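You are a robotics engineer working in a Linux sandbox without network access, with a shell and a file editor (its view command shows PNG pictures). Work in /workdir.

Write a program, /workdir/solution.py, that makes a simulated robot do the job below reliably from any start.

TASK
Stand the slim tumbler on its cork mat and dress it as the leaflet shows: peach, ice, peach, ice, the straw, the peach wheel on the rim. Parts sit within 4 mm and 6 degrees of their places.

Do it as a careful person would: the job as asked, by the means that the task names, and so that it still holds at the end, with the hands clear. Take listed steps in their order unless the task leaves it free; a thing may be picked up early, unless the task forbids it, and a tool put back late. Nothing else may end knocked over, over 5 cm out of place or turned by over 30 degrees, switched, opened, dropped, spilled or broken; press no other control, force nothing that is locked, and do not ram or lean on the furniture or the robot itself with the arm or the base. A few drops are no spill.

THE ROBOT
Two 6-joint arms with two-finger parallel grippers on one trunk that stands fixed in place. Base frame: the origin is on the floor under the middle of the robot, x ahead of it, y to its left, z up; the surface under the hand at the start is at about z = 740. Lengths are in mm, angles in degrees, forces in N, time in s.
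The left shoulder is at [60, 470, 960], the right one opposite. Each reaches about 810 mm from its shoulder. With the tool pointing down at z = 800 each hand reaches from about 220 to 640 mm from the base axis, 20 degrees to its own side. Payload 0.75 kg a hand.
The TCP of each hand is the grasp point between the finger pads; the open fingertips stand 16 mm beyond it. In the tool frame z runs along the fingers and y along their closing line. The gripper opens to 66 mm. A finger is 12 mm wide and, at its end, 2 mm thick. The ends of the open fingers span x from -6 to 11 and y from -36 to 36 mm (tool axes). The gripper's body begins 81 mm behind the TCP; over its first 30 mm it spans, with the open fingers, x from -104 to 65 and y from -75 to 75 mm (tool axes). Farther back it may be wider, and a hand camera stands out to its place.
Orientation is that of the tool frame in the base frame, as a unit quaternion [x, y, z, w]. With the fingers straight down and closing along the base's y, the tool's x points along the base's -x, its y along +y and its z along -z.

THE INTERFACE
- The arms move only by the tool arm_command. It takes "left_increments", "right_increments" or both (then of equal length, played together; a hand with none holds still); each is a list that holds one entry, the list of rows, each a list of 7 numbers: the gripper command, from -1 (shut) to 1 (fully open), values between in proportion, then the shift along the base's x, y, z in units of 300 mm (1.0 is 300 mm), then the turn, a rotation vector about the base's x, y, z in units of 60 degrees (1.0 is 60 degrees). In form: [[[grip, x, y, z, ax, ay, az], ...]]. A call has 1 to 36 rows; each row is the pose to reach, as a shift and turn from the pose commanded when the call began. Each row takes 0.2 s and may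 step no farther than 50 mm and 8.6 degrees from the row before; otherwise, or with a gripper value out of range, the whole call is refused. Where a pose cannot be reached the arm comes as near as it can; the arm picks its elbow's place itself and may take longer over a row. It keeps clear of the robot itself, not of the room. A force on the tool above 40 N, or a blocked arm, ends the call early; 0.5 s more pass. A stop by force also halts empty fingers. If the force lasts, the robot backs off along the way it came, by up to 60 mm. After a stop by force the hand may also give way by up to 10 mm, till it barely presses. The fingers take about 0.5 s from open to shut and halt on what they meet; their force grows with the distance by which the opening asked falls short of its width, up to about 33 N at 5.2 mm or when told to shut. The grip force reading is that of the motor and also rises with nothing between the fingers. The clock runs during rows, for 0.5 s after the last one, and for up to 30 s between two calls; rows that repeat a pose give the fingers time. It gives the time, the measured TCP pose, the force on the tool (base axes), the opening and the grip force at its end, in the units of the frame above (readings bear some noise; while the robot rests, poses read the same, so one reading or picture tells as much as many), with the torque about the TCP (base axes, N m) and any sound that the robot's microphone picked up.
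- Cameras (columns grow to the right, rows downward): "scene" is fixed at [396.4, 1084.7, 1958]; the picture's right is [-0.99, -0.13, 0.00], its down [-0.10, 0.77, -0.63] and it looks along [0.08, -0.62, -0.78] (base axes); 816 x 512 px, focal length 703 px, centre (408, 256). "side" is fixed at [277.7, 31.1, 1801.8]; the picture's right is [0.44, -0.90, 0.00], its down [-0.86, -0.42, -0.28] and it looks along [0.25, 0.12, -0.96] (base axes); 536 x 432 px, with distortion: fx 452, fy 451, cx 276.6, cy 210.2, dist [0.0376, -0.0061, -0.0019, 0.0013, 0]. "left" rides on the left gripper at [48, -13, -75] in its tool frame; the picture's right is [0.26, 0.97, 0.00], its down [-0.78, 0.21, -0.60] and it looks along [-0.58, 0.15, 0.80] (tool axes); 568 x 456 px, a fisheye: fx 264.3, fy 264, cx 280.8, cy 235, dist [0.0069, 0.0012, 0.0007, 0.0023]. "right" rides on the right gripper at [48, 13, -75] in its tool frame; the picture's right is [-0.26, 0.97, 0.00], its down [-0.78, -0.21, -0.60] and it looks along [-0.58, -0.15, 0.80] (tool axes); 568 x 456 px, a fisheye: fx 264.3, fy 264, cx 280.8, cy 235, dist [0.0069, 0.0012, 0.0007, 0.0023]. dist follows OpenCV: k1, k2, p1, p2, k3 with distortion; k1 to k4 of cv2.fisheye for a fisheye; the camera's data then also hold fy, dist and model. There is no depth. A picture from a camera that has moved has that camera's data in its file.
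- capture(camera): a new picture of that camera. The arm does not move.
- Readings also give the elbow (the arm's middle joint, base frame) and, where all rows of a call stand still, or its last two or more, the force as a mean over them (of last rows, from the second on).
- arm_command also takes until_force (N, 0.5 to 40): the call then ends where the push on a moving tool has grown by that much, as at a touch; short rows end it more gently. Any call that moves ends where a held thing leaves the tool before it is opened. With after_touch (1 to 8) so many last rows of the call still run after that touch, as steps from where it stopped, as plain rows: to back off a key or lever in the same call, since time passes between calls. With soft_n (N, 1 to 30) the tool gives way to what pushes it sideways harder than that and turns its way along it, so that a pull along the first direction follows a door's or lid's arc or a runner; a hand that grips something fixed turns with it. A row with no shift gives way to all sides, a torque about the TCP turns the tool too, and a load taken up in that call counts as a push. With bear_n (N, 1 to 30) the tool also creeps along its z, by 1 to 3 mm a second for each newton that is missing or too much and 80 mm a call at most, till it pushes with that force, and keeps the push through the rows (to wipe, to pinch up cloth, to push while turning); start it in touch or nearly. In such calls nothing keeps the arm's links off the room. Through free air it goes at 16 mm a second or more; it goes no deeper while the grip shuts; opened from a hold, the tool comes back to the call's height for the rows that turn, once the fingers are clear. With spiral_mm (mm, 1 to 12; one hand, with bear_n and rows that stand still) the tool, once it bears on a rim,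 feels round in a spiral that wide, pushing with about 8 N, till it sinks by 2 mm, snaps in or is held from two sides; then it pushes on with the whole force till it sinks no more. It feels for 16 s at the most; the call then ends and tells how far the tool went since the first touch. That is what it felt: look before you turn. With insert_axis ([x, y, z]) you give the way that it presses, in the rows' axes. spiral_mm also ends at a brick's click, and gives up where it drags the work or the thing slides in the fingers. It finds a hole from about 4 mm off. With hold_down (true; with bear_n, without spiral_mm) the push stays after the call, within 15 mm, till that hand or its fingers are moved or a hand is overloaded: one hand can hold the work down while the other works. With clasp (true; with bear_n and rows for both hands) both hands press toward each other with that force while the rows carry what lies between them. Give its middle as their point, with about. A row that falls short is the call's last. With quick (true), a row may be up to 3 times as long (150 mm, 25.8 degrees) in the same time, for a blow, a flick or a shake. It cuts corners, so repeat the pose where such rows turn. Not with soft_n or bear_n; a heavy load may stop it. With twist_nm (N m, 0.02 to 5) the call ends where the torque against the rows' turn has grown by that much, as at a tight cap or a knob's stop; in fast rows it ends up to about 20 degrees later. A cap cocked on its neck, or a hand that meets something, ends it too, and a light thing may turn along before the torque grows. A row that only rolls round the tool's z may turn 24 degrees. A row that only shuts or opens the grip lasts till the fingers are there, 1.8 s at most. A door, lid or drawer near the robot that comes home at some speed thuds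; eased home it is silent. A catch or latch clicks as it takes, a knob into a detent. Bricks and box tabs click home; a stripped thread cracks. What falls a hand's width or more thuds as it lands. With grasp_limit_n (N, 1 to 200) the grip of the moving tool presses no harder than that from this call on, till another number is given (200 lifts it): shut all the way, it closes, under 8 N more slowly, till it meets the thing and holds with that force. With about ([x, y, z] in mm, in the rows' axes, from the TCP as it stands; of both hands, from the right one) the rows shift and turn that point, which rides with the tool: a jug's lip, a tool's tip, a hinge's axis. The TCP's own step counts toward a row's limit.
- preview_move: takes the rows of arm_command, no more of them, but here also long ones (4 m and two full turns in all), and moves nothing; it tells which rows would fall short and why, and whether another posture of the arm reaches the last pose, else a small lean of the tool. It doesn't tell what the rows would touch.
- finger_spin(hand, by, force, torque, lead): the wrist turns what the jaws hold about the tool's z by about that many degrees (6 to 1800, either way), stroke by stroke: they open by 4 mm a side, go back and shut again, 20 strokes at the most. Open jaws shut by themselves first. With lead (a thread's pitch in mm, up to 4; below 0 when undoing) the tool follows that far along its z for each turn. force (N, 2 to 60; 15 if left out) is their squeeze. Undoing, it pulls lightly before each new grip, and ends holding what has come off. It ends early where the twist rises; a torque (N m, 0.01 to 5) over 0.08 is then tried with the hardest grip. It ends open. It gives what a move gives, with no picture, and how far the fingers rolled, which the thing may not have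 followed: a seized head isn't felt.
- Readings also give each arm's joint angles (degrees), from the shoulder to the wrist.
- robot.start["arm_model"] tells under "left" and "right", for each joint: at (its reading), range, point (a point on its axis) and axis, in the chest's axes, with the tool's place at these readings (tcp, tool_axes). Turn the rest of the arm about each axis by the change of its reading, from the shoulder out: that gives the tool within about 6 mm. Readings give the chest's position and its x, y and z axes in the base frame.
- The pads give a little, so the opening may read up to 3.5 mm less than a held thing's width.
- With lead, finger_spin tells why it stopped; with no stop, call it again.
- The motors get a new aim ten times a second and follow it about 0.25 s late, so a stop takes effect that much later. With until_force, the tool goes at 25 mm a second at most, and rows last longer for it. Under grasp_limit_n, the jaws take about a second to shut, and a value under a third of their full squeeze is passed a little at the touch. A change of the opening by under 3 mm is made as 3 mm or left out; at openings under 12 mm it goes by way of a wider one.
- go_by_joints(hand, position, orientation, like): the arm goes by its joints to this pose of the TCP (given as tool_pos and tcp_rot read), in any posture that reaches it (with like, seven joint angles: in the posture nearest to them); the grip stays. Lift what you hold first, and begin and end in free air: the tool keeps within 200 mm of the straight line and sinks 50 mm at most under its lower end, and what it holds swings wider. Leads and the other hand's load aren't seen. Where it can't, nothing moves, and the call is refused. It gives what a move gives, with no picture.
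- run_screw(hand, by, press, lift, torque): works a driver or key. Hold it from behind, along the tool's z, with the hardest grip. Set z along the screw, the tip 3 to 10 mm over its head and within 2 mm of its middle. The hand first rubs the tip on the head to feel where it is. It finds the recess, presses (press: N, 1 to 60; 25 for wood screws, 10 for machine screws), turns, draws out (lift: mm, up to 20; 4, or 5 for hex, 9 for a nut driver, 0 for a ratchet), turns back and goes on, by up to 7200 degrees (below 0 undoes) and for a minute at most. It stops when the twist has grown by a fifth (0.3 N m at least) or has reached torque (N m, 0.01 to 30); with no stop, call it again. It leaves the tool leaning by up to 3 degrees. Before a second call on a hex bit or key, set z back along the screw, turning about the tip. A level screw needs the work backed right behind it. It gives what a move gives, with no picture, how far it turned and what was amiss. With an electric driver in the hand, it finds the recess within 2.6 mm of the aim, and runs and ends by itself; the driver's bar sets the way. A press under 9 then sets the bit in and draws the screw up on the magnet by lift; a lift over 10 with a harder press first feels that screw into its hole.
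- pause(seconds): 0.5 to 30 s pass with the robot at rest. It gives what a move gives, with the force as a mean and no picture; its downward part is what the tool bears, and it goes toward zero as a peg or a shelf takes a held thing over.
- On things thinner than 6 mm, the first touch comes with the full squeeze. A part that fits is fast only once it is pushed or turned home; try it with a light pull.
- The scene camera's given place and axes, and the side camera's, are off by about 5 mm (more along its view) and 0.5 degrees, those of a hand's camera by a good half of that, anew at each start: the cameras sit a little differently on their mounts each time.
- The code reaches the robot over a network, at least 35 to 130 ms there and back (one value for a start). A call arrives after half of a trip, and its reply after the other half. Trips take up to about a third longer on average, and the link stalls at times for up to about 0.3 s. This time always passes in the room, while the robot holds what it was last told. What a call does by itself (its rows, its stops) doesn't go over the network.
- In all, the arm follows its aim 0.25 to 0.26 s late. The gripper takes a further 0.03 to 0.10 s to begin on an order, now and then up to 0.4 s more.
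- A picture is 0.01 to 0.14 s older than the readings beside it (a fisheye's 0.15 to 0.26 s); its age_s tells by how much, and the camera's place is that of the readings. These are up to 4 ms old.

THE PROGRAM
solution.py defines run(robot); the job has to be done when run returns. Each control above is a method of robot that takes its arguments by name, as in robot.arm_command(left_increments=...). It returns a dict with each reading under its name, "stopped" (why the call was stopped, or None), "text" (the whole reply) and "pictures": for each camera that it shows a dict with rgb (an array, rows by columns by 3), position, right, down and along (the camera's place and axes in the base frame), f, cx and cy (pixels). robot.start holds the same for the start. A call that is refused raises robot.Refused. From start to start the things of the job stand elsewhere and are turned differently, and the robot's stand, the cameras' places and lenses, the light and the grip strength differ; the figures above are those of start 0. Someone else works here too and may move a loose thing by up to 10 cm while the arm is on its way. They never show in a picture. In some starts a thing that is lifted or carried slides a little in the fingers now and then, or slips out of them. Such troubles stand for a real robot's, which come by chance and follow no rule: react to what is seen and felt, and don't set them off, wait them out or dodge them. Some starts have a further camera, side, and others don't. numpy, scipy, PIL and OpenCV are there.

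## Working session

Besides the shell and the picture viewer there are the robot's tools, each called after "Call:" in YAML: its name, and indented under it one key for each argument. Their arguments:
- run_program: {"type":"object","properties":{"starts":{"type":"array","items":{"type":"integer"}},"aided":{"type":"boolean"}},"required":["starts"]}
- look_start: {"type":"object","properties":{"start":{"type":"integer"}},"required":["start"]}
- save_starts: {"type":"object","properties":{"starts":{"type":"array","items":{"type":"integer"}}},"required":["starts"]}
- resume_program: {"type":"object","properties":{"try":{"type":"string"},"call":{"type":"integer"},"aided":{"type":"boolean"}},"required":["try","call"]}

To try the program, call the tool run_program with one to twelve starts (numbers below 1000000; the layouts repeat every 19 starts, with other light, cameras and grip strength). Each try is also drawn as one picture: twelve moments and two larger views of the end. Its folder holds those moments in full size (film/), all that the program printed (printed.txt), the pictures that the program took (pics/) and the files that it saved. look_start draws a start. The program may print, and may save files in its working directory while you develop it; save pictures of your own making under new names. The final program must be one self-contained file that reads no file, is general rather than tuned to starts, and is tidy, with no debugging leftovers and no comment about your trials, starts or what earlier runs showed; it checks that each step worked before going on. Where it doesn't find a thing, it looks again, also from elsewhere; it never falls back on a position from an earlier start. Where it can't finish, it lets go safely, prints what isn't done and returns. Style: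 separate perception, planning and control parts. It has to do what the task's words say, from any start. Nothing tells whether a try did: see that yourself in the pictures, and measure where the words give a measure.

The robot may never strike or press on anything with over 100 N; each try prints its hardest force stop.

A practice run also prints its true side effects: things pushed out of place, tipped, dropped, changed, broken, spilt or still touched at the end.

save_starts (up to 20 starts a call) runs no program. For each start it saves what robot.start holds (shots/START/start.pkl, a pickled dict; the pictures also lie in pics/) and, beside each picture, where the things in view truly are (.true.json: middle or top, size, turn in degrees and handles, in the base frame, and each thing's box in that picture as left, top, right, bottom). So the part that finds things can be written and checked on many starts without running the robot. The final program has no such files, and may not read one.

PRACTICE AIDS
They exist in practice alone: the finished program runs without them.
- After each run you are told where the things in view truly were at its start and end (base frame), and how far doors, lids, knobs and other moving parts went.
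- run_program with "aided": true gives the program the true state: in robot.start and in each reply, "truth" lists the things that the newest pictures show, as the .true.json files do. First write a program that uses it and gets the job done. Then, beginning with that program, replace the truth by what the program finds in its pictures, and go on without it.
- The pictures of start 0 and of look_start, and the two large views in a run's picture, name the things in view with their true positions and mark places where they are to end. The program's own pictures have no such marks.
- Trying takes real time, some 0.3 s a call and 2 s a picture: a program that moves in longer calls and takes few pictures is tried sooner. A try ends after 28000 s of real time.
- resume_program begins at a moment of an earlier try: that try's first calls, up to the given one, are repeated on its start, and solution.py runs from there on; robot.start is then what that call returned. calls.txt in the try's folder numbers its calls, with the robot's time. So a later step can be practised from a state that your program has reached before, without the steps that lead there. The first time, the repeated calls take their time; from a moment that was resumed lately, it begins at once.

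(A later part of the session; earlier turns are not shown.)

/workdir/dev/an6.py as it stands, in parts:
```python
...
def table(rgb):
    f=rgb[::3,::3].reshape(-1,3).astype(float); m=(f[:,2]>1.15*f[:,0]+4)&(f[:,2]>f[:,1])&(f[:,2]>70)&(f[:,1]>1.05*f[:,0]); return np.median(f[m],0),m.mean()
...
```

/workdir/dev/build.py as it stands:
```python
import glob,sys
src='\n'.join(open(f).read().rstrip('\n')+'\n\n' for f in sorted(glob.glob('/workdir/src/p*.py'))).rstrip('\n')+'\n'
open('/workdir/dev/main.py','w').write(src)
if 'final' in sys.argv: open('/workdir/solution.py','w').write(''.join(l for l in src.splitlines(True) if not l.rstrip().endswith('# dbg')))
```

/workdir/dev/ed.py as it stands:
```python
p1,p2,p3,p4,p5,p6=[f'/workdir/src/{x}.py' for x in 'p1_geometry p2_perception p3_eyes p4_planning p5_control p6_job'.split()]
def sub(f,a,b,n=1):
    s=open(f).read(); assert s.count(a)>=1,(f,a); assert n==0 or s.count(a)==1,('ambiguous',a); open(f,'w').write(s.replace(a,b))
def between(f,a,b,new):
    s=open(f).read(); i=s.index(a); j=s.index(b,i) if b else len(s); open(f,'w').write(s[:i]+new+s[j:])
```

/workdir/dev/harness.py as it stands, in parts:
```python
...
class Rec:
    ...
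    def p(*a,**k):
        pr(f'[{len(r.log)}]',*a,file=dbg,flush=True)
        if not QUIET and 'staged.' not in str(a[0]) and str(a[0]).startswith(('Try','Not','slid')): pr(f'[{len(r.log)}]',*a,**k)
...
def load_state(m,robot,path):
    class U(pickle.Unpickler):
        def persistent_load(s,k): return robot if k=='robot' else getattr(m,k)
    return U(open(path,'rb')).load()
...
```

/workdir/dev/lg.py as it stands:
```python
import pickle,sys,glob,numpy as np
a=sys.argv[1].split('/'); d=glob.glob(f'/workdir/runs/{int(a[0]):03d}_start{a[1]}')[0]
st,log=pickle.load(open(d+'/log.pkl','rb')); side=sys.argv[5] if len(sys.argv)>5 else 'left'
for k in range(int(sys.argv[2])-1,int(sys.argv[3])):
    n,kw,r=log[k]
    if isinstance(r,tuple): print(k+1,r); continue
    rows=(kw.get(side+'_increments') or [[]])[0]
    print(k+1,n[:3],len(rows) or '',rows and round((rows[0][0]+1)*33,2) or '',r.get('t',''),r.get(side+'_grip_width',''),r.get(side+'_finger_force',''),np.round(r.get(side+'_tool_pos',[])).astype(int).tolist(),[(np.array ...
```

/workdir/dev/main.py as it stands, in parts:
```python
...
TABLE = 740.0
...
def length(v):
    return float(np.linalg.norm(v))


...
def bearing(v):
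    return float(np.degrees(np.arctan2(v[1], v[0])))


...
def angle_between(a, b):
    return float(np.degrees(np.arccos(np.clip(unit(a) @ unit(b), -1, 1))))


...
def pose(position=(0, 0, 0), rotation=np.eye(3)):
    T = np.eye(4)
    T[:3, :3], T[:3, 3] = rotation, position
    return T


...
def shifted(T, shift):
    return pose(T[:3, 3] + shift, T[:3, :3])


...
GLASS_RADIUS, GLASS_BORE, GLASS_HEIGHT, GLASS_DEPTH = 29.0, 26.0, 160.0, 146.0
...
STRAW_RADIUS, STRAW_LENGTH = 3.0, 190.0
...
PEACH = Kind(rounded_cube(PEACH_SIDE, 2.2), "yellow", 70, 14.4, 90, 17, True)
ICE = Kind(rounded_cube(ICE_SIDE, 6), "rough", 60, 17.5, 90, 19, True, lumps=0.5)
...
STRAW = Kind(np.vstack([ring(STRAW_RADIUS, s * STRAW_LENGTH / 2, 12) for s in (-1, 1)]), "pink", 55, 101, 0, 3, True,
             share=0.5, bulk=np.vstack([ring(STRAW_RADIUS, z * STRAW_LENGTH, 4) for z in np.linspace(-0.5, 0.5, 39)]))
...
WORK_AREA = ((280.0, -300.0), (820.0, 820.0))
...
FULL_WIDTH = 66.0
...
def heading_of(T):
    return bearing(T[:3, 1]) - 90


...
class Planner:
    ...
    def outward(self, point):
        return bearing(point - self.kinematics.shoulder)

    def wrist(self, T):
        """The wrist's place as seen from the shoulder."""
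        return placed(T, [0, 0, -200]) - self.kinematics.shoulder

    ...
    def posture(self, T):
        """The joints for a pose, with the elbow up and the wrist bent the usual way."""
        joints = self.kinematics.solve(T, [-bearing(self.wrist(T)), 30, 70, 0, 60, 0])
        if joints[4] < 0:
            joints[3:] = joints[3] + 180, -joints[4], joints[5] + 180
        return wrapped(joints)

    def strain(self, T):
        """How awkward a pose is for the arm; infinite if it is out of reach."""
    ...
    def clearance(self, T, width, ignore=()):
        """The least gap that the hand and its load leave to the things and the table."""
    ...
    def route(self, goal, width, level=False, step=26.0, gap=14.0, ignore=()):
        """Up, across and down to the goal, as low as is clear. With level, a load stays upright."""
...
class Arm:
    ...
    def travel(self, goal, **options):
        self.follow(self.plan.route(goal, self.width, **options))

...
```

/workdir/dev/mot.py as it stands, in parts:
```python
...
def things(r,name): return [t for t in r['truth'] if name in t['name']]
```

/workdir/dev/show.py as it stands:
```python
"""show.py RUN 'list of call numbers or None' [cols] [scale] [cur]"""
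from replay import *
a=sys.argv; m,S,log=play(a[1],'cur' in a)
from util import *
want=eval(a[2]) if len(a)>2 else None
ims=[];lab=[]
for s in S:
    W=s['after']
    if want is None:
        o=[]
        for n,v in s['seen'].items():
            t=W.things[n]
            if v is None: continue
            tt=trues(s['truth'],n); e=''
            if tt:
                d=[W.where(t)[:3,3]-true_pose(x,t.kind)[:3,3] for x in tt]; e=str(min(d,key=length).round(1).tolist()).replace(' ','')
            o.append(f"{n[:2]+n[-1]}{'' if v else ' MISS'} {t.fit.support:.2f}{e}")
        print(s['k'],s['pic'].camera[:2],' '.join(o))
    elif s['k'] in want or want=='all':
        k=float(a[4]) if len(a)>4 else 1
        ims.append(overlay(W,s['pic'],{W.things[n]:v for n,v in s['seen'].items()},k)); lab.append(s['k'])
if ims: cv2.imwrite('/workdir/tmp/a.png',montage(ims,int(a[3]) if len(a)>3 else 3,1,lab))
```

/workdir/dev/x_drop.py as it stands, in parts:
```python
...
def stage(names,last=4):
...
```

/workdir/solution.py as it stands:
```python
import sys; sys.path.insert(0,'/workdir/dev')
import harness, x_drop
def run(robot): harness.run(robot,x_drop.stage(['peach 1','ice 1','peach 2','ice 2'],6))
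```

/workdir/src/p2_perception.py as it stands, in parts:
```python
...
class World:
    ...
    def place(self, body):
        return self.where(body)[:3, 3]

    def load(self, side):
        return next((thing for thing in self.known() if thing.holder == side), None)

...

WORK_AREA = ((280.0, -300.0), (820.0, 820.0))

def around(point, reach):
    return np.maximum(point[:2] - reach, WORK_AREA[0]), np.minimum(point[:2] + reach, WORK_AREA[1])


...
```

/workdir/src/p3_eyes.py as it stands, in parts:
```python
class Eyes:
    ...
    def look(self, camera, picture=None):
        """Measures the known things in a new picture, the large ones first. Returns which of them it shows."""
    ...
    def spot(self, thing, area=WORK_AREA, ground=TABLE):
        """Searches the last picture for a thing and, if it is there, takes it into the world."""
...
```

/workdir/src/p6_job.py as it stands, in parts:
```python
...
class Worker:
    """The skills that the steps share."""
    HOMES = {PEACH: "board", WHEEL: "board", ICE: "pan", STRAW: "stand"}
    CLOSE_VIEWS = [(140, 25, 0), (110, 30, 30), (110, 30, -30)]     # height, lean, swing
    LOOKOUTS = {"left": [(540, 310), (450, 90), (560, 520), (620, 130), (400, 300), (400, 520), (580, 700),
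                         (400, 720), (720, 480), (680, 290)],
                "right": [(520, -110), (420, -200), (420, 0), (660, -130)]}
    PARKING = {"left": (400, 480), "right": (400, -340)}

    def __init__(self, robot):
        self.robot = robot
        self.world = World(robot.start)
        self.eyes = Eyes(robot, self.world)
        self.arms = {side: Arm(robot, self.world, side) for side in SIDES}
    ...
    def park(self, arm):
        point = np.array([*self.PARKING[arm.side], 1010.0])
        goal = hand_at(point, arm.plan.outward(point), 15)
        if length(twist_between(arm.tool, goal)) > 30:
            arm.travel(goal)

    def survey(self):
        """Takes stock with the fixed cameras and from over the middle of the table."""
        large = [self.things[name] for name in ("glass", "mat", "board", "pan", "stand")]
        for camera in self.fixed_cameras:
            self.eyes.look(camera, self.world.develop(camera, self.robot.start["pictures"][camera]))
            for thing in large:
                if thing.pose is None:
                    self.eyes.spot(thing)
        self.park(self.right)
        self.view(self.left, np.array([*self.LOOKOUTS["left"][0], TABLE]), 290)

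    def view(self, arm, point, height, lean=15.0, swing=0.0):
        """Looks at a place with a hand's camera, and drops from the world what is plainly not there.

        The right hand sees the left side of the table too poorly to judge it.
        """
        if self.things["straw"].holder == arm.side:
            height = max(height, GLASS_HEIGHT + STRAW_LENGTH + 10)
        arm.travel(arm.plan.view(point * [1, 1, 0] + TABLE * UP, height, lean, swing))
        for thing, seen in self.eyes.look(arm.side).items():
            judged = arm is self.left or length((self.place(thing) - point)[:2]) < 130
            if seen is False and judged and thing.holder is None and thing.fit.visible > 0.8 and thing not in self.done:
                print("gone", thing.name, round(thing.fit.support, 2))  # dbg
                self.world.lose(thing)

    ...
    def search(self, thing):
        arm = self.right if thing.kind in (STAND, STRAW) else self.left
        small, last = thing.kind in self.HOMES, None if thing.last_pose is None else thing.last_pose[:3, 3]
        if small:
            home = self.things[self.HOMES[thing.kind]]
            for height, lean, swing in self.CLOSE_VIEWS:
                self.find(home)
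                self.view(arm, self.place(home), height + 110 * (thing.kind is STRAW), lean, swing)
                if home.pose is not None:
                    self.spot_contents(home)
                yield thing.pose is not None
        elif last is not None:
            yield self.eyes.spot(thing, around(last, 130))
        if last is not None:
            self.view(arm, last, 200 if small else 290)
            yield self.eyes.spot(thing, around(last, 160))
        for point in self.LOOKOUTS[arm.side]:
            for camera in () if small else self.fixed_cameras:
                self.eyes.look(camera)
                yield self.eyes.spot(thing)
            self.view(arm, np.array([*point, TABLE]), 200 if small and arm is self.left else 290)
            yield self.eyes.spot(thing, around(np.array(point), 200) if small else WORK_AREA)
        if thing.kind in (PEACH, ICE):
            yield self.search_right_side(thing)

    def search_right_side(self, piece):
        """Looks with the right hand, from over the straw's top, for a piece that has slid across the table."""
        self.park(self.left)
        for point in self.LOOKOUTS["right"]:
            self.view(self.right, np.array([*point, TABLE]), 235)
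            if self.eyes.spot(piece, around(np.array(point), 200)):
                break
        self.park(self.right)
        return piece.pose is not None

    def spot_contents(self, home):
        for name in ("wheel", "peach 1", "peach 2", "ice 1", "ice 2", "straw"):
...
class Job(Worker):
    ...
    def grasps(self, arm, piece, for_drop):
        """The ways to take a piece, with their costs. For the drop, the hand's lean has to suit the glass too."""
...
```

Call:
run_program:
  starts: [27,2,3,5,9,13,16,17]
  aided: true

```text
start 27: the program ran to its end; ended at 455 s after 325 calls; force stops 0; side effects: none; picture: runs/094_start27/film.png
truly, at the start (base frame, mm): rimmed cork mat middle [598.0, 261.0, 745.0], turned -119.0 degrees; slim sugared tumbler middle [560.0, 422.0, 820.0], turned -118.0 degrees; peach piece middle [488.0, 103.0, 764.0], turned -122.0 degrees; ice block middle [691.0, 567.0, 760.0], turned -117.0 degrees; peach piece middle [492.0, 36.0, 764.0], turned -142.0 degrees; ice block middle [657.0, 519.0, 760.0], turned -131.0 degrees; peach wheel middle [432.0, 10.0, 786.0], turned -134.0 degrees; striped straw middle [484.0, -99.0, 841.0], turned -116.0 degrees; wooden straw stand middle [482.0, -97.0, 765.0], turned -115.0 degrees; garnish board middle [467.0, 46.0, 761.0], turned -134.0 degrees
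truly, at the end (base frame, mm): rimmed cork mat middle [598.0, 261.0, 745.0], turned -119.0 degrees; slim sugared tumbler middle [600.0, 261.0, 825.0], turned -134.0 degrees; peach piece middle [608.0, 260.0, 834.0], turned 179.0 degrees; ice block middle [605.0, 259.0, 804.0], turned 65.0 degrees; peach piece middle [599.0, 259.0, 773.0], turned -71.0 degrees; ice block middle [593.0, 261.0, 864.0], turned -97.0 degrees; peach wheel middle [432.0, 10.0, 786.0], turned -134.0 degrees; striped straw middle [484.0, -99.0, 841.0], turned -116.0 degrees; peach cube middle [349.0, -548.0, 753.0], turned -105.0 degrees; cocktail cherry middle [396.0, -561.0, 753.0], turned -78.0 degrees; wooden straw stand middle [482.0, -97.0, 765.0], turned -115.0 degrees; square fruit dish middle [366.0, -579.0, 746.0], turned -105.0 degrees; peach cube middle [384.0, -609.0, 753.0], turned -87.0 degrees; steel ice pan middle [681.0, 547.0, 746.0], turned -125.0 degrees
calls 325 pics 87 cpu 29

start 2: the program ran to its end; ended at 498 s after 366 calls; force stops 0; side effects: none; picture: runs/094_start2/film.png
truly, at the start (base frame, mm): rimmed cork mat middle [547.0, 239.0, 745.0], turned -102.0 degrees; slim sugared tumbler middle [469.0, 361.0, 820.0], turned -86.0 degrees; peach piece middle [451.0, 75.0, 764.0], turned -128.0 degrees; ice block middle [571.0, 510.0, 760.0], turned -110.0 degrees; peach piece middle [449.0, 8.0, 764.0], turned -148.0 degrees; ice block middle [543.0, 458.0, 760.0], turned -124.0 degrees; peach wheel middle [387.0, -12.0, 786.0], turned -140.0 degrees; striped straw middle [626.0, -135.0, 841.0], turned -140.0 degrees; steel ice pan middle [559.0, 484.0, 746.0], turned -118.0 degrees; garnish board middle [425.0, 20.0,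 761.0], turned -140.0 degrees
truly, at the end (base frame, mm): rimmed cork mat middle [547.0, 239.0, 745.0], turned -102.0 degrees; slim sugared tumbler middle [547.0, 238.0, 825.0], turned -95.0 degrees; peach piece middle [540.0, 235.0, 830.0], turned -72.0 degrees; ice block middle [543.0, 235.0, 860.0], turned 23.0 degrees; peach piece middle [544.0, 238.0, 773.0], turned 101.0 degrees; ice block middle [552.0, 241.0, 802.0], turned -140.0 degrees; peach wheel middle [387.0, -12.0, 786.0], turned -140.0 degrees; striped straw middle [626.0, -135.0, 841.0], turned -140.0 degrees; steel ice pan middle [559.0, 484.0, 746.0], turned -118.0 degrees; peach cube middle [349.0, -549.0, 753.0], turned -105.0 degrees; cocktail cherry middle [396.0, -561.0, 753.0], turned -78.0 degrees; square fruit dish middle [366.0, -579.0, 746.0], turned -105.0 degrees; peach cube middle [383.0, -609.0, 753.0], turned -87.0 degrees; wooden straw stand middle [626.0, -132.0, 765.0], turned -140.0 degrees
[40] Trying again, as the glass is not in the middle of its mat.
[76] Trying again, as the glass is not in the middle of its mat.
calls 366 pics 115 cpu 34

start 3: the program ran to its end; ended at 455 s after 342 calls; force stops 0; side effects: none; picture: runs/094_start3/film.png
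truly, at the start (base frame, mm): rimmed cork mat middle [563.0, 213.0, 745.0], turned -118.0 degrees; slim sugared tumbler middle [519.0, 400.0, 820.0], turned -82.0 degrees; peach piece middle [405.0, 117.0, 764.0], turned -127.0 degrees; ice block middle [598.0, 549.0, 760.0], turned -62.0 degrees; peach piece middle [403.0, 49.0, 764.0], turned -147.0 degrees; ice block middle [618.0, 493.0, 760.0], turned -76.0 degrees; peach wheel middle [342.0, 29.0, 786.0], turned -139.0 degrees; striped straw middle [495.0, -83.0, 841.0], turned -134.0 degrees; garnish board middle [380.0, 62.0, 761.0], turned -139.0 degrees; wooden straw stand middle [494.0, -80.0, 765.0], turned -134.0 degrees
truly, at the end (base frame, mm): rimmed cork mat middle [563.0, 213.0, 745.0], turned -118.0 degrees; slim sugared tumbler middle [560.0, 213.0, 825.0], turned -109.0 degrees; peach piece middle [558.0, 208.0, 830.0], turned 90.0 degrees; ice block middle [564.0, 217.0, 803.0], turned -73.0 degrees; peach piece middle [565.0, 209.0, 773.0], turned 169.0 degrees; ice block middle [561.0, 210.0, 860.0], turned 68.0 degrees; peach wheel middle [342.0, 29.0, 786.0], turned -139.0 degrees; striped straw middle [495.0, -83.0, 841.0], turned -134.0 degrees; peach cube middle [349.0, -549.0, 753.0], turned -105.0 degrees; cocktail cherry middle [396.0, -561.0, 753.0], turned -78.0 degrees; steel ice pan middle [616.0, 518.0, 746.0], turned -69.0 degrees; square fruit dish middle [366.0, -579.0, 746.0], turned -105.0 degrees; peach cube middle [383.0, -609.0, 753.0], turned -87.0 degrees; wooden straw stand middle [494.0, -80.0, 765.0], turned -134.0 degrees
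[19] slid? glass 0 0.98 [11.3 -1.  28.2 -2.3  3.7  0.8]
  STOP stopped in row 5 (left hand): the held thing left the tool; the commanded pose is now the measured one
[21] Trying again, as the left arm was stopped: stopped in row 5 (left hand): the held thing left the tool; the commanded pose is now the measured one.
calls 342 pics 102 cpu 35

start 5: the program ran to its end; ended at 404 s after 294 calls; force stops 0; side effects: none; picture: runs/094_start5/film.png
truly, at the start (base frame, mm): rimmed cork mat middle [565.0, 268.0, 745.0], turned -121.0 degrees; slim sugared tumbler middle [495.0, 384.0, 820.0], turned -97.0 degrees; peach piece middle [399.0, 113.0, 764.0], turned -114.0 degrees; ice block middle [565.0, 588.0, 760.0], turned -127.0 degrees; peach piece middle [413.0, 47.0, 764.0], turned -134.0 degrees; ice block middle [523.0, 546.0, 760.0], turned -141.0 degrees; peach wheel middle [357.0, 13.0, 786.0], turned -126.0 degrees; striped straw middle [569.0, -178.0, 841.0], turned -77.0 degrees; garnish board middle [387.0, 54.0, 761.0], turned -126.0 degrees; wooden straw stand middle [566.0, -177.0, 765.0], turned -77.0 degrees; steel ice pan middle [546.0, 566.0, 746.0], turned -135.0 degrees
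truly, at the end (base frame, mm): rimmed cork mat middle [565.0, 268.0, 745.0], turned -121.0 degrees; slim sugared tumbler middle [563.0, 268.0, 825.0], turned -107.0 degrees; peach piece middle [556.0, 271.0, 832.0], turned -113.0 degrees; ice block middle [558.0, 271.0, 863.0], turned 76.0 degrees; peach piece middle [561.0, 271.0, 773.0], turned 152.0 degrees; ice block middle [568.0, 263.0, 804.0], turned -113.0 degrees; peach wheel middle [357.0, 13.0, 786.0], turned -126.0 degrees; striped straw middle [569.0, -178.0, 841.0], turned -77.0 degrees; steel ice pan middle [546.0, 562.0, 746.0], turned -136.0 degrees; peach cube middle [349.0, -549.0, 753.0], turned -105.0 degrees; cocktail cherry middle [396.0, -561.0, 753.0], turned -78.0 degrees; wooden straw stand middle [566.0, -177.0, 765.0], turned -77.0 degrees; square fruit dish middle [366.0, -579.0, 746.0], turned -105.0 degrees; peach cube middle [383.0, -609.0, 753.0], turned -87.0 degrees
calls 294 pics 89 cpu 26

start 9: the program ran to its end; ended at 371 s after 283 calls; force stops 0; side effects: none; picture: runs/094_start9/film.png
truly, at the start (base frame, mm): rimmed cork mat middle [556.0, 233.0, 745.0], turned -69.0 degrees; slim sugared tumbler middle [545.0, 398.0, 820.0], turned -106.0 degrees; peach piece middle [396.0, 159.0, 764.0], turned -88.0 degrees; ice block middle [692.0, 526.0, 760.0], turned -137.0 degrees; peach piece middle [438.0, 106.0, 764.0], turned -108.0 degrees; ice block middle [643.0, 493.0, 760.0], turned -151.0 degrees; peach wheel middle [403.0, 51.0, 786.0], turned -100.0 degrees; striped straw middle [595.0, -93.0, 841.0], turned -82.0 degrees; garnish board middle [412.0, 101.0, 761.0], turned -100.0 degrees; wooden straw stand middle [593.0,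 -92.0, 765.0], turned -82.0 degrees; steel ice pan middle [670.0, 508.0, 746.0], turned -145.0 degrees
truly, at the end (base frame, mm): rimmed cork mat middle [556.0, 233.0, 745.0], turned -69.0 degrees; slim sugared tumbler middle [556.0, 232.0, 825.0], turned -124.0 degrees; peach piece middle [550.0, 230.0, 831.0], turned 170.0 degrees; ice block middle [767.0, 344.0, 755.0], turned -147.0 degrees; peach piece middle [557.0, 232.0, 773.0], turned -39.0 degrees; ice block middle [562.0, 236.0, 803.0], turned -152.0 degrees; peach wheel middle [403.0, 51.0, 786.0], turned -100.0 degrees; striped straw middle [595.0, -93.0, 841.0], turned -82.0 degrees; peach cube middle [349.0, -549.0, 753.0], turned -105.0 degrees; cocktail cherry middle [396.0, -561.0, 753.0], turned -78.0 degrees; square fruit dish middle [366.0, -579.0, 746.0], turned -105.0 degrees; peach cube middle [383.0, -609.0, 753.0], turned -87.0 degrees; steel ice pan middle [670.0, 508.0, 746.0], turned -145.0 degrees; wooden straw stand middle [593.0, -92.0, 765.0], turned -82.0 degrees
[278] Trying again, as no pose is in reach and clear.
[279] Trying again, as no pose is in reach and clear.
[279] Trying again, as no pose is in reach and clear.
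[279] Trying again, as no pose is in reach and clear.
[279] Trying again, as no pose is in reach and clear.
[279] Trying again, as no pose is in reach and clear.
[279] Trying again, as no pose is in reach and clear.
[279] Not done: ice 2
calls 283 pics 79 cpu 26

start 13: the program ran to its end; ended at 256 s after 180 calls; force stops 0; side effects: none; picture: runs/094_start13/film.png
truly, at the start (base frame, mm): rimmed cork mat middle [545.0, 230.0, 745.0], turned -102.0 degrees; slim sugared tumbler middle [651.0, 373.0, 820.0], turned -78.0 degrees; peach piece middle [421.0, 115.0, 764.0], turned -111.0 degrees; ice block middle [672.0, 588.0, 760.0], turned -81.0 degrees; peach piece middle [438.0, 50.0, 764.0], turned -131.0 degrees; ice block middle [672.0, 529.0, 760.0], turned -95.0 degrees; peach wheel middle [384.0, 13.0, 786.0], turned -123.0 degrees; striped straw middle [499.0, -150.0, 841.0], turned -106.0 degrees; garnish board middle [412.0, 55.0, 761.0], turned -123.0 degrees; wooden straw stand middle [497.0, -148.0, 765.0], turned -106.0 degrees
truly, at the end (base frame, mm): rimmed cork mat middle [545.0, 230.0, 745.0], turned -102.0 degrees; slim sugared tumbler middle [545.0, 229.0, 825.0], turned -95.0 degrees; peach piece middle [421.0, 115.0, 764.0], turned -111.0 degrees; ice block middle [672.0, 588.0, 760.0], turned -81.0 degrees; peach piece middle [707.0, 7.0, 754.0], turned -88.0 degrees; ice block middle [672.0, 529.0, 760.0], turned -95.0 degrees; peach wheel middle [384.0, 13.0, 786.0], turned -123.0 degrees; striped straw middle [499.0, -150.0, 841.0], turned -106.0 degrees; wooden straw stand middle [497.0, -148.0, 765.0], turned -106.0 degrees; peach cube middle [349.0, -549.0, 753.0], turned -105.0 degrees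; cocktail cherry middle [396.0, -561.0, 753.0], turned -78.0 degrees; square fruit dish middle [366.0, -579.0, 746.0], turned -105.0 degrees; peach cube middle [383.0, -609.0, 753.0], turned -87.0 degrees; steel ice pan middle [674.0, 560.0, 746.0], turned -89.0 degrees
[39] Trying again, as the glass is not in the middle of its mat.
[73] Trying again, as the glass is not in the middle of its mat.
[158] Trying again, as no pose is in reach and clear.
[161] Trying again, as no pose is in reach and clear.
[164] Trying again, as no pose is in reach and clear.
[167] Trying again, as no pose is in reach and clear.
[170] Trying again, as no pose is in reach and clear.
[173] Trying again, as no pose is in reach and clear.
[176] Trying again, as no pose is in reach and clear.
[176] Not done: peach 1, ice 1, peach 2, ice 2
calls 180 pics 57 cpu 17

start 16: the program ran to its end; ended at 827 s after 478 calls; force stops 0; side effects: none; picture: runs/094_start16/film.png
truly, at the start (base frame, mm): rimmed cork mat middle [563.0, 256.0, 745.0], turned -78.0 degrees; slim sugared tumbler middle [534.0, 423.0, 820.0], turned -75.0 degrees; peach piece middle [352.0, 108.0, 764.0], turned -56.0 degrees; ice block middle [624.0, 615.0, 760.0], turned -75.0 degrees; peach piece middle [415.0, 85.0, 764.0], turned -76.0 degrees; ice block middle [631.0, 556.0, 760.0], turned -89.0 degrees; peach wheel middle [415.0, 20.0, 786.0], turned -68.0 degrees; striped straw middle [513.0, -105.0, 841.0], turned -88.0 degrees; garnish board middle [396.0, 66.0, 761.0], turned -68.0 degrees; wooden straw stand middle [511.0, -104.0, 765.0], turned -88.0 degrees
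truly, at the end (base frame, mm): rimmed cork mat middle [563.0, 256.0, 745.0], turned -78.0 degrees; slim sugared tumbler middle [563.0, 255.0, 825.0], turned -95.0 degrees; peach piece middle [262.0, 140.0, 754.0], turned -3.0 degrees; ice block middle [624.0, 615.0, 760.0], turned -75.0 degrees; peach piece middle [557.0, 256.0, 773.0], turned -7.0 degrees; ice block middle [557.0, 254.0, 802.0], turned 78.0 degrees; peach wheel middle [415.0, 20.0, 786.0], turned -68.0 degrees; striped straw middle [513.0, -105.0, 841.0], turned -88.0 degrees; peach cube middle [349.0, -549.0, 753.0], turned -105.0 degrees; cocktail cherry middle [396.0, -561.0, 753.0], turned -78.0 degrees; square fruit dish middle [366.0, -579.0, 746.0], turned -105.0 degrees; wooden straw stand middle [511.0, -104.0, 765.0], turned -88.0 degrees; steel ice pan middle [629.0, 587.0, 746.0], turned -83.0 degrees; peach cube middle [383.0, -609.0, 753.0], turned -87.0 degrees
[16] slid? glass 0 0.94 [12.7  0.3 22.6 -0.5 -0.9  0.3]
[246] Trying again, as the peach 2 is not to be found.
[285] Trying again, as the peach 2 is not to be found.
[323] Trying again, as the peach 2 is not to be found.
[361] Trying again, as the peach 2 is not to be found.
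[399] Trying again, as the peach 2 is not to be found.
[437] Trying again, as the peach 2 is not to be found.
[475] Trying again, as the peach 2 is not to be found.
[475] Not done: peach 2, ice 2
calls 478 pics 185 cpu 56

start 17: the program ran to its end; ended at 539 s after 404 calls; force stops 0; side effects: none; picture: runs/094_start17/film.png
truly, at the start (base frame, mm): rimmed cork mat middle [592.0, 258.0, 745.0], turned -116.0 degrees; slim sugared tumbler middle [490.0, 399.0, 820.0], turned -140.0 degrees; peach piece middle [500.0, 116.0, 764.0], turned -129.0 degrees; ice block middle [514.0, 605.0, 760.0], turned -83.0 degrees; peach piece middle [496.0, 49.0, 764.0], turned -149.0 degrees; ice block middle [512.0, 545.0, 760.0], turned -97.0 degrees; peach wheel middle [434.0, 31.0, 786.0], turned -141.0 degrees; striped straw middle [562.0, -190.0, 841.0], turned -134.0 degrees; garnish board middle [473.0, 62.0, 761.0], turned -141.0 degrees; steel ice pan middle [515.0, 576.0, 746.0], turned -91.0 degrees; wooden straw stand middle [561.0, -188.0, 765.0], turned -134.0 degrees
truly, at the end (base frame, mm): rimmed cork mat middle [590.0, 259.0, 745.0], turned -115.0 degrees; slim sugared tumbler middle [593.0, 257.0, 825.0], turned -153.0 degrees; peach piece middle [590.0, 263.0, 833.0], turned -113.0 degrees; ice block middle [588.0, 261.0, 863.0], turned 5.0 degrees; peach piece middle [589.0, 258.0, 773.0], turned 87.0 degrees; ice block middle [595.0, 263.0, 802.0], turned -24.0 degrees; peach wheel middle [434.0, 31.0, 786.0], turned -141.0 degrees; striped straw middle [562.0, -190.0, 841.0], turned -134.0 degrees; steel ice pan middle [515.0, 576.0, 746.0], turned -91.0 degrees; peach cube middle [349.0, -549.0, 753.0],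 turned -105.0 degrees; wooden straw stand middle [561.0, -188.0, 765.0], turned -134.0 degrees; cocktail cherry middle [396.0, -561.0, 753.0], turned -78.0 degrees; square fruit dish middle [366.0, -579.0, 746.0], turned -105.0 degrees; peach cube middle [383.0, -609.0, 753.0], turned -87.0 degrees
[190] Trying again, as the glass is not in the middle of its mat.
calls 404 pics 108 cpu 32
```

```bash
cd /workdir; tail -16 runs/094_start9/dbg.txt | head -10 | cut -c1-120; cd dev; python lg.py 94/9 268 283 ice | cut -c1-150; ls ../runs/094_start9 | grep state; python show.py 94/9 "[274,276,278,279]" 2 0.9 2>&1 | tail -3
```

```text
[209] dropped peach 2 [473.7 188.5 970.8]
[209] Trying again, as staged.
[228] took peach 2 off [0.9 0.1 0.1] width 26.9
[246] in glass peach 2 0.7 (array([ -5.8,  -1.8, -70.4]), 16)
[263] took ice 2 off [ 0.4 -0.4  0.3] width 30.6
[268] dropped ice 2 [668.5 395.5 971.2]
[268] Trying again, as staged.
[278] real? [773.2 347.8 757.5] 0.6 0.6
[278] Trying again, as no pose is in reach and clear.
[279] Trying again, as no pose is in reach and clear.
268 arm 4  344.0 0.0 0.1 [664, 392, 968] [([767, 344, 755], 87), ([562, 236, 803], 87), ([670, 508, 746], 0)]  
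269 cap      [] [([767, 344, 755], 87), ([562, 236, 803], 87), ([670, 508, 746], 0)]  
270 arm 2 10.0 345.3 9.9 0.1 [664, 392, 969] [([767, 344, 755], 87), ([562, 236, 803], 87), ([670, 508, 746], 0)]  
271 arm 12 10.0 348.3 9.9 0.1 [601, 505, 892] [([767, 344, 755], 87), ([562, 236, 803], 87), ([670, 508, 746], 0)]  
272 cap      [] [([767, 344, 755], 87), ([562, 236, 803], 87), ([670, 508, 746], 0)]  
273 arm 11 10.0 351.5 9.9 0.1 [608, 464, 861] [([767, 344, 755], 87), ([562, 236, 803], 87), ([670, 508, 746], 0)]  
274 cap      [] [([767, 344, 755], 87), ([562, 236, 803], 87), ([670, 508, 746], 0)]  
275 arm 16 10.0 355.8 9.9 0.0 [601, 542, 860] [([767, 344, 755], 87), ([562, 236, 803], 87), ([670, 508, 746], 0)]  
276 cap      [] [([767, 344, 755], 87), ([562, 236, 803], 87), ([670, 508, 746], 0)]  
277 arm 13 10.0 359.4 9.9 0.1 [618, 398, 949] [([767, 344, 755], 87), ([562, 236, 803], 87), ([670, 508, 746], 0)]  
278 cap      [] [([767, 344, 755], 87), ([562, 236, 803], 87), ([670, 508, 746], 0)]  
279 arm 2 19.9 362.2 20.0 0.0 [619, 398, 949] [([767, 344, 755], 87), ([562, 236, 803], 87), ([670, 508, 746], 0)]  
280 arm 2 66.0 366.3 66.0 0.1 [619, 397, 949] [([767, 344, 755], 87), ([562, 236, 803], 87), ([670, 508, 746], 0)]  
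281 arm 17 66.0 370.3 66.0 0.0 [396, 477, 1029] [([767, 344, 755], 87), ([562, 236, 803], 87), ([670, 508, 746], 0)]  
282 arm   371.2 66.0 0.1 [396, 477, 1029] [([767, 344, 755], 87), ([562, 236, 803], 87), ([670, 508, 746], 0)]  
283 cap      [] [([767, 344, 755], 87), ([562, 236, 803], 87), ([670, 508, 746], 0)]  
state_118.pkl
state_189.pkl
state_246.pkl
state_279.pkl
state_3.pkl
state_40.pkl
```

View /workdir/tmp/a.png

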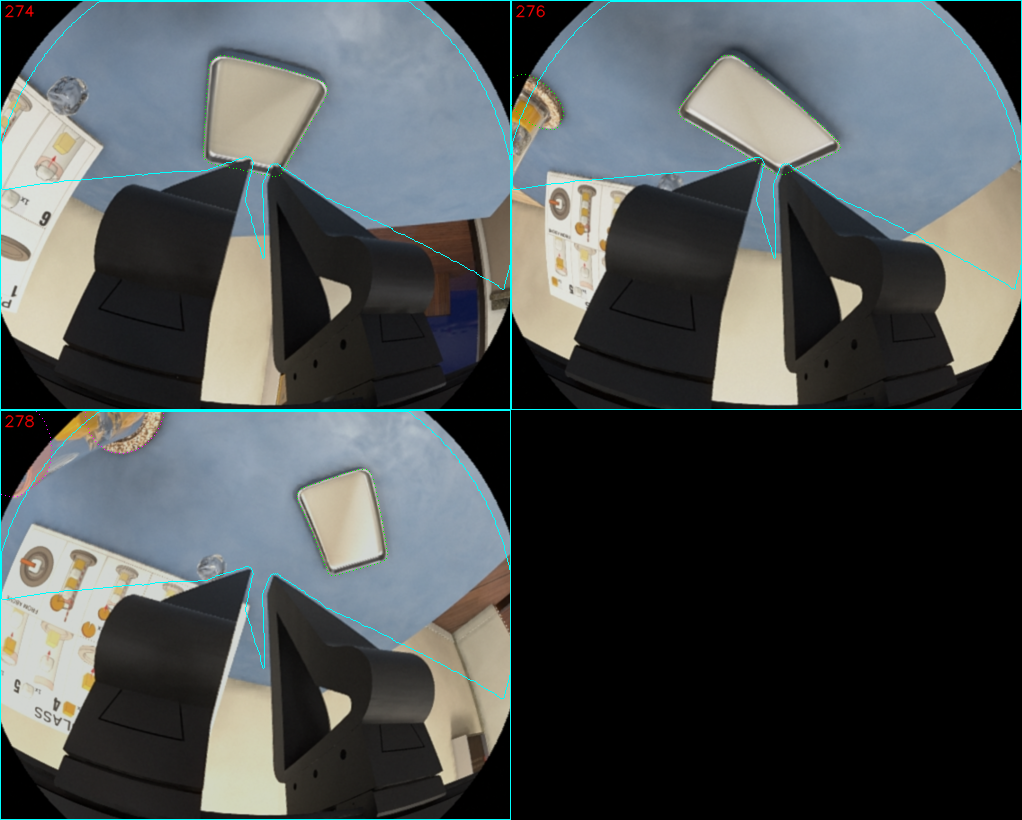

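```bash
cd /workdir; cat > dev/t66.py <<'EOF'
import sys; sys.path.insert(0,'/workdir/dev')
import harness, main as m, numpy as np
job=harness.load_state(m,None,sys.argv[1]); p=job.things[sys.argv[2]]; print(job.place(p), m.bearing(p.pose[:3,0]))
for arm in (job.left,job.right):
  plan=arm.plan; print(arm.side,plan.outward(job.place(p)), m.length((job.place(p)-plan.kinematics.shoulder)[:2]))
  for c,T in job.grasps(arm,p,False):
    s=max(plan.strain(T),plan.strain(m.shifted(T,60*m.UP)))
    if m.length(plan.wrist(T))<594: print(round(c),round(m.angle_between(-T[:3,2],m.UP)),round(m.heading_of(T)),round(m.length(plan.wrist(T))),round(s,1),plan.posture(T).round(),round(plan.clearance(T,48,[p]),1))
print(plan.kinematics.limits.tolist())
EOF
python dev/t66.py runs/094_start9/state_279.pkl 'ice 2' | head -40
```

```text
[773.4 347.8 757.5] 25.901084069129436
left -9.71416875035232 723.8452499017785
23 43 14 589 inf [ 13.  70.  38. -22.  32.  45.] 4.7
32 42 2 589 inf [ 12.  70.  38. -18.  32.  26.] 8.9
41 43 2 584 inf [10. 68. 42. -3. 27. 18.] 4.7
19 49 26 592 inf [ 17.  73.  36. -44.  37.  74.] 1.7
16 48 14 588 inf [ 16.  71.  39. -42.  33.  58.] 5.4
25 49 14 577 inf [ 14.  67.  47. -39.  24.  61.] 4.5
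34 48 2 575 inf [ 13.  67.  48. -31.  22.  39.] 8.8
43 49 2 570 inf [ 11.  66.  51. -13.  16.  27.] 4.5
43 49 2 582 inf [ 15.  69.  44. -42.  28.  43.] 4.5
43 49 -40 585 inf [  4.  70.  42.  43.  31. -71.] 4.5
21 55 26 585 inf [ 18.  72.  41. -60.  35.  90.] 0.0
18 54 14 577 inf [ 17.  69.  46. -60.  28.  76.] 0.0
27 55 14 568 inf [ 15.  67.  52. -64.  20.  87.] 4.3
27 55 14 588 inf [ 18.  73.  39. -59.  36.  67.] 0.0
36 54 2 564 inf [ 13.  65.  54. -59.  14.  67.] 8.6
45 55 2 559 inf [ 11.  64.  56. -48.   7.  63.] 4.3
45 55 2 570 inf [ 15.  67.  51. -63.  21.  65.] 4.3
36 54 -40 589 inf [  1.  73.  38.  58.  37. -77.] 8.6
45 55 -40 577 inf [  3.  69.  47.  62.  28. -89.] 4.3
right 48.90004216492857 1085.3271382345401
[[-175.0, 175.0], [-104.0, 70.0], [2.0, 178.0], [-175.0, 175.0], [-105.0, 126.0], [-175.0, 175.0]]
```

```bash
cd /workdir; cat > dev/e97.py <<'EOF'
import sys; sys.path.insert(0,'dev')
from ed import *
sub(p2,"WORK_AREA = ((280.0, -300.0)","WORK_AREA = ((240.0, -300.0)")
sub(p5,"self.plan.route(goal, self.width, **options)","self.plan.route(goal, max(self.width, self.opening), **options)")
sub(p6,'''        if self.things["straw"].holder == arm.side:
            height = max(height, GLASS_HEIGHT + STRAW_LENGTH + 10)
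''','''        load = self.world.load(arm.side)
        if load is None:
            arm.opening = FULL_WIDTH
        elif load.kind is STRAW:
            height = max(height, GLASS_HEIGHT + STRAW_LENGTH + 10)
''')
sub(p6,"(400, 720), (720, 480), (680, 290)],","(400, 720), (720, 480), (680, 290), (320, 160)],")
between(p6,'''        for point in self.LOOKOUTS[arm.side]:''','''        self.park(self.right)
        return piece.pose''','''        for point in self.LOOKOUTS[arm.side]:
            for camera in () if small else self.fixed_cameras:
                self.eyes.look(camera)
                yield self.eyes.spot(thing)
            yield self.look_out(arm, point, thing, 200 if small and arm is self.left else 290)
        if thing.kind in (PEACH, ICE):
            yield self.search_right_side(thing)

    def look_out(self, arm, point, thing, height):
        """Looks for a thing round a point, from another side with each try."""
        point = np.array([*point, TABLE])
        self.view(arm, point, height, swing=(0, 0, 30, -30)[self.attempt % 4])
        return self.eyes.spot(thing, around(point, 200) if thing.kind in self.HOMES else WORK_AREA)

    def search_right_side(self, piece):
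        """Looks with the right hand, from over the straw's top, for a piece that has slid across the table."""
        self.park(self.left)
        found = any(self.look_out(self.right, point, piece, 235) for point in self.LOOKOUTS["right"])
''')
sub(p6,"        return piece.pose is not None\n\n    def spot_contents","        return found\n\n    def spot_contents")
EOF
python dev/e97.py && python dev/build.py && cat > dev/t67.py <<'EOF'
import sys; sys.path.insert(0,'/workdir/dev')
import harness, main as m, numpy as np
job=harness.load_state(m,None,'/workdir/runs/094_start9/state_279.pkl')
for side,h in (('left',200),('left',290),('left',360),('right',235),('right',290)):
  plan=job.arms[side].plan
  for p in job.LOOKOUTS[side]:
    o=[]
    for sw in (0,30,-30):
        T=plan.view(np.array([*p,740.]),h,15,sw); o.append((round(float(plan.strain(T))) if plan.strain(T)<1e9 else plan.posture(T).round().tolist(),round(plan.clearance(T,66))))
    print(side,h,p,o)
EOF
python dev/t67.py
```

```text
left 200 (540, 310) [(0, 70), (0, 47), (0, 89)]
left 200 (450, 90) [(0, 122), (0, 124), (0, 93)]
left 200 (560, 520) [(0, 194), (0, 167), (0, 194)]
left 200 (620, 130) [(7, 38), (9, 44), (9, 46)]
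left 200 (400, 300) [(0, 188), (0, 178), (0, 170)]
left 200 (400, 520) [(0, 194), (0, 194), (0, 194)]
left 200 (580, 700) [(0, 194), (0, 194), (0, 194)]
left 200 (400, 720) [(0, 194), (0, 194), (0, 194)]
left 200 (720, 480) [(8, 173), (9, 160), (9, 185)]
left 200 (680, 290) [(5, 45), (9, 53), (9, 64)]
left 200 (320, 160) [(0, 194), (0, 194), (0, 177)]
left 290 (540, 310) [(0, 157), (0, 139), (0, 172)]
left 290 (450, 90) [(0, 177), (0, 212), (0, 145)]
left 290 (560, 520) [(0, 254), (0, 215), (0, 284)]
left 290 (620, 130) [(7, 118), (9, 126), (9, 118)]
left 290 (400, 300) [(0, 257), (0, 245), (0, 237)]
left 290 (400, 520) [(0, 284), (0, 284), (0, 284)]
left 290 (580, 700) [(0, 284), (0, 284), (0, 284)]
left 290 (400, 720) [(0, 284), (0, 284), (0, 284)]
left 290 (720, 480) [(8, 221), (9, 195), (9, 255)]
left 290 (680, 290) [(5, 120), (9, 118), (9, 137)]
left 290 (320, 160) [(0, 267), (0, 284), (0, 227)]
left 360 (540, 310) [(0, 230), (0, 214), (0, 244)]
left 360 (450, 90) [(0, 238), (0, 275), (0, 206)]
left 360 (560, 520) [(0, 300), (0, 254), (0, 347)]
left 360 (620, 130) [(9, 188), (9, 201), (9, 188)]
left 360 (400, 300) [(0, 319), (0, 309), (0, 301)]
left 360 (400, 520) [(0, 354), (0, 327), (0, 354)]
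left 360 (580, 700) [(0, 354), (0, 354), (0, 354)]
left 360 (400, 720) [(0, 354), (0, 354), (0, 354)]
left 360 (720, 480) [(9, 259), (9, 229), (9, 299)]
left 360 (680, 290) [(8, 190), (9, 188), (9, 208)]
left 360 (320, 160) [(0, 322), (0, 354), (0, 277)]
right 235 (520, -110) [(0, 209), (0, 198), (0, 206)]
right 235 (420, -200) [(0, 229), (0, 229), (0, 229)]
right 235 (420, 0) [(0, 183), (0, 191), (0, 173)]
right 235 (660, -130) [(9, 183), (9, 194), (9, 182)]
right 290 (520, -110) [(0, 268), (0, 258), (0, 251)]
right 290 (420, -200) [(0, 284), (0, 284), (0, 284)]
right 290 (420, 0) [(0, 242), (0, 250), (0, 233)]
right 290 (660, -130) [(9, 242), (9, 255), (9, 241)]
```

```bash
cd /workdir; cat > solution.py <<'EOF'
import sys; sys.path.insert(0,'/workdir/dev')
import harness, x_drop
def run(robot): harness.run(robot,x_drop.stage(['wheel'] if int(robot.start['left_tool_pos'][0]*10)%2 else ['straw'],99))
EOF
```

```text
(no output)
```

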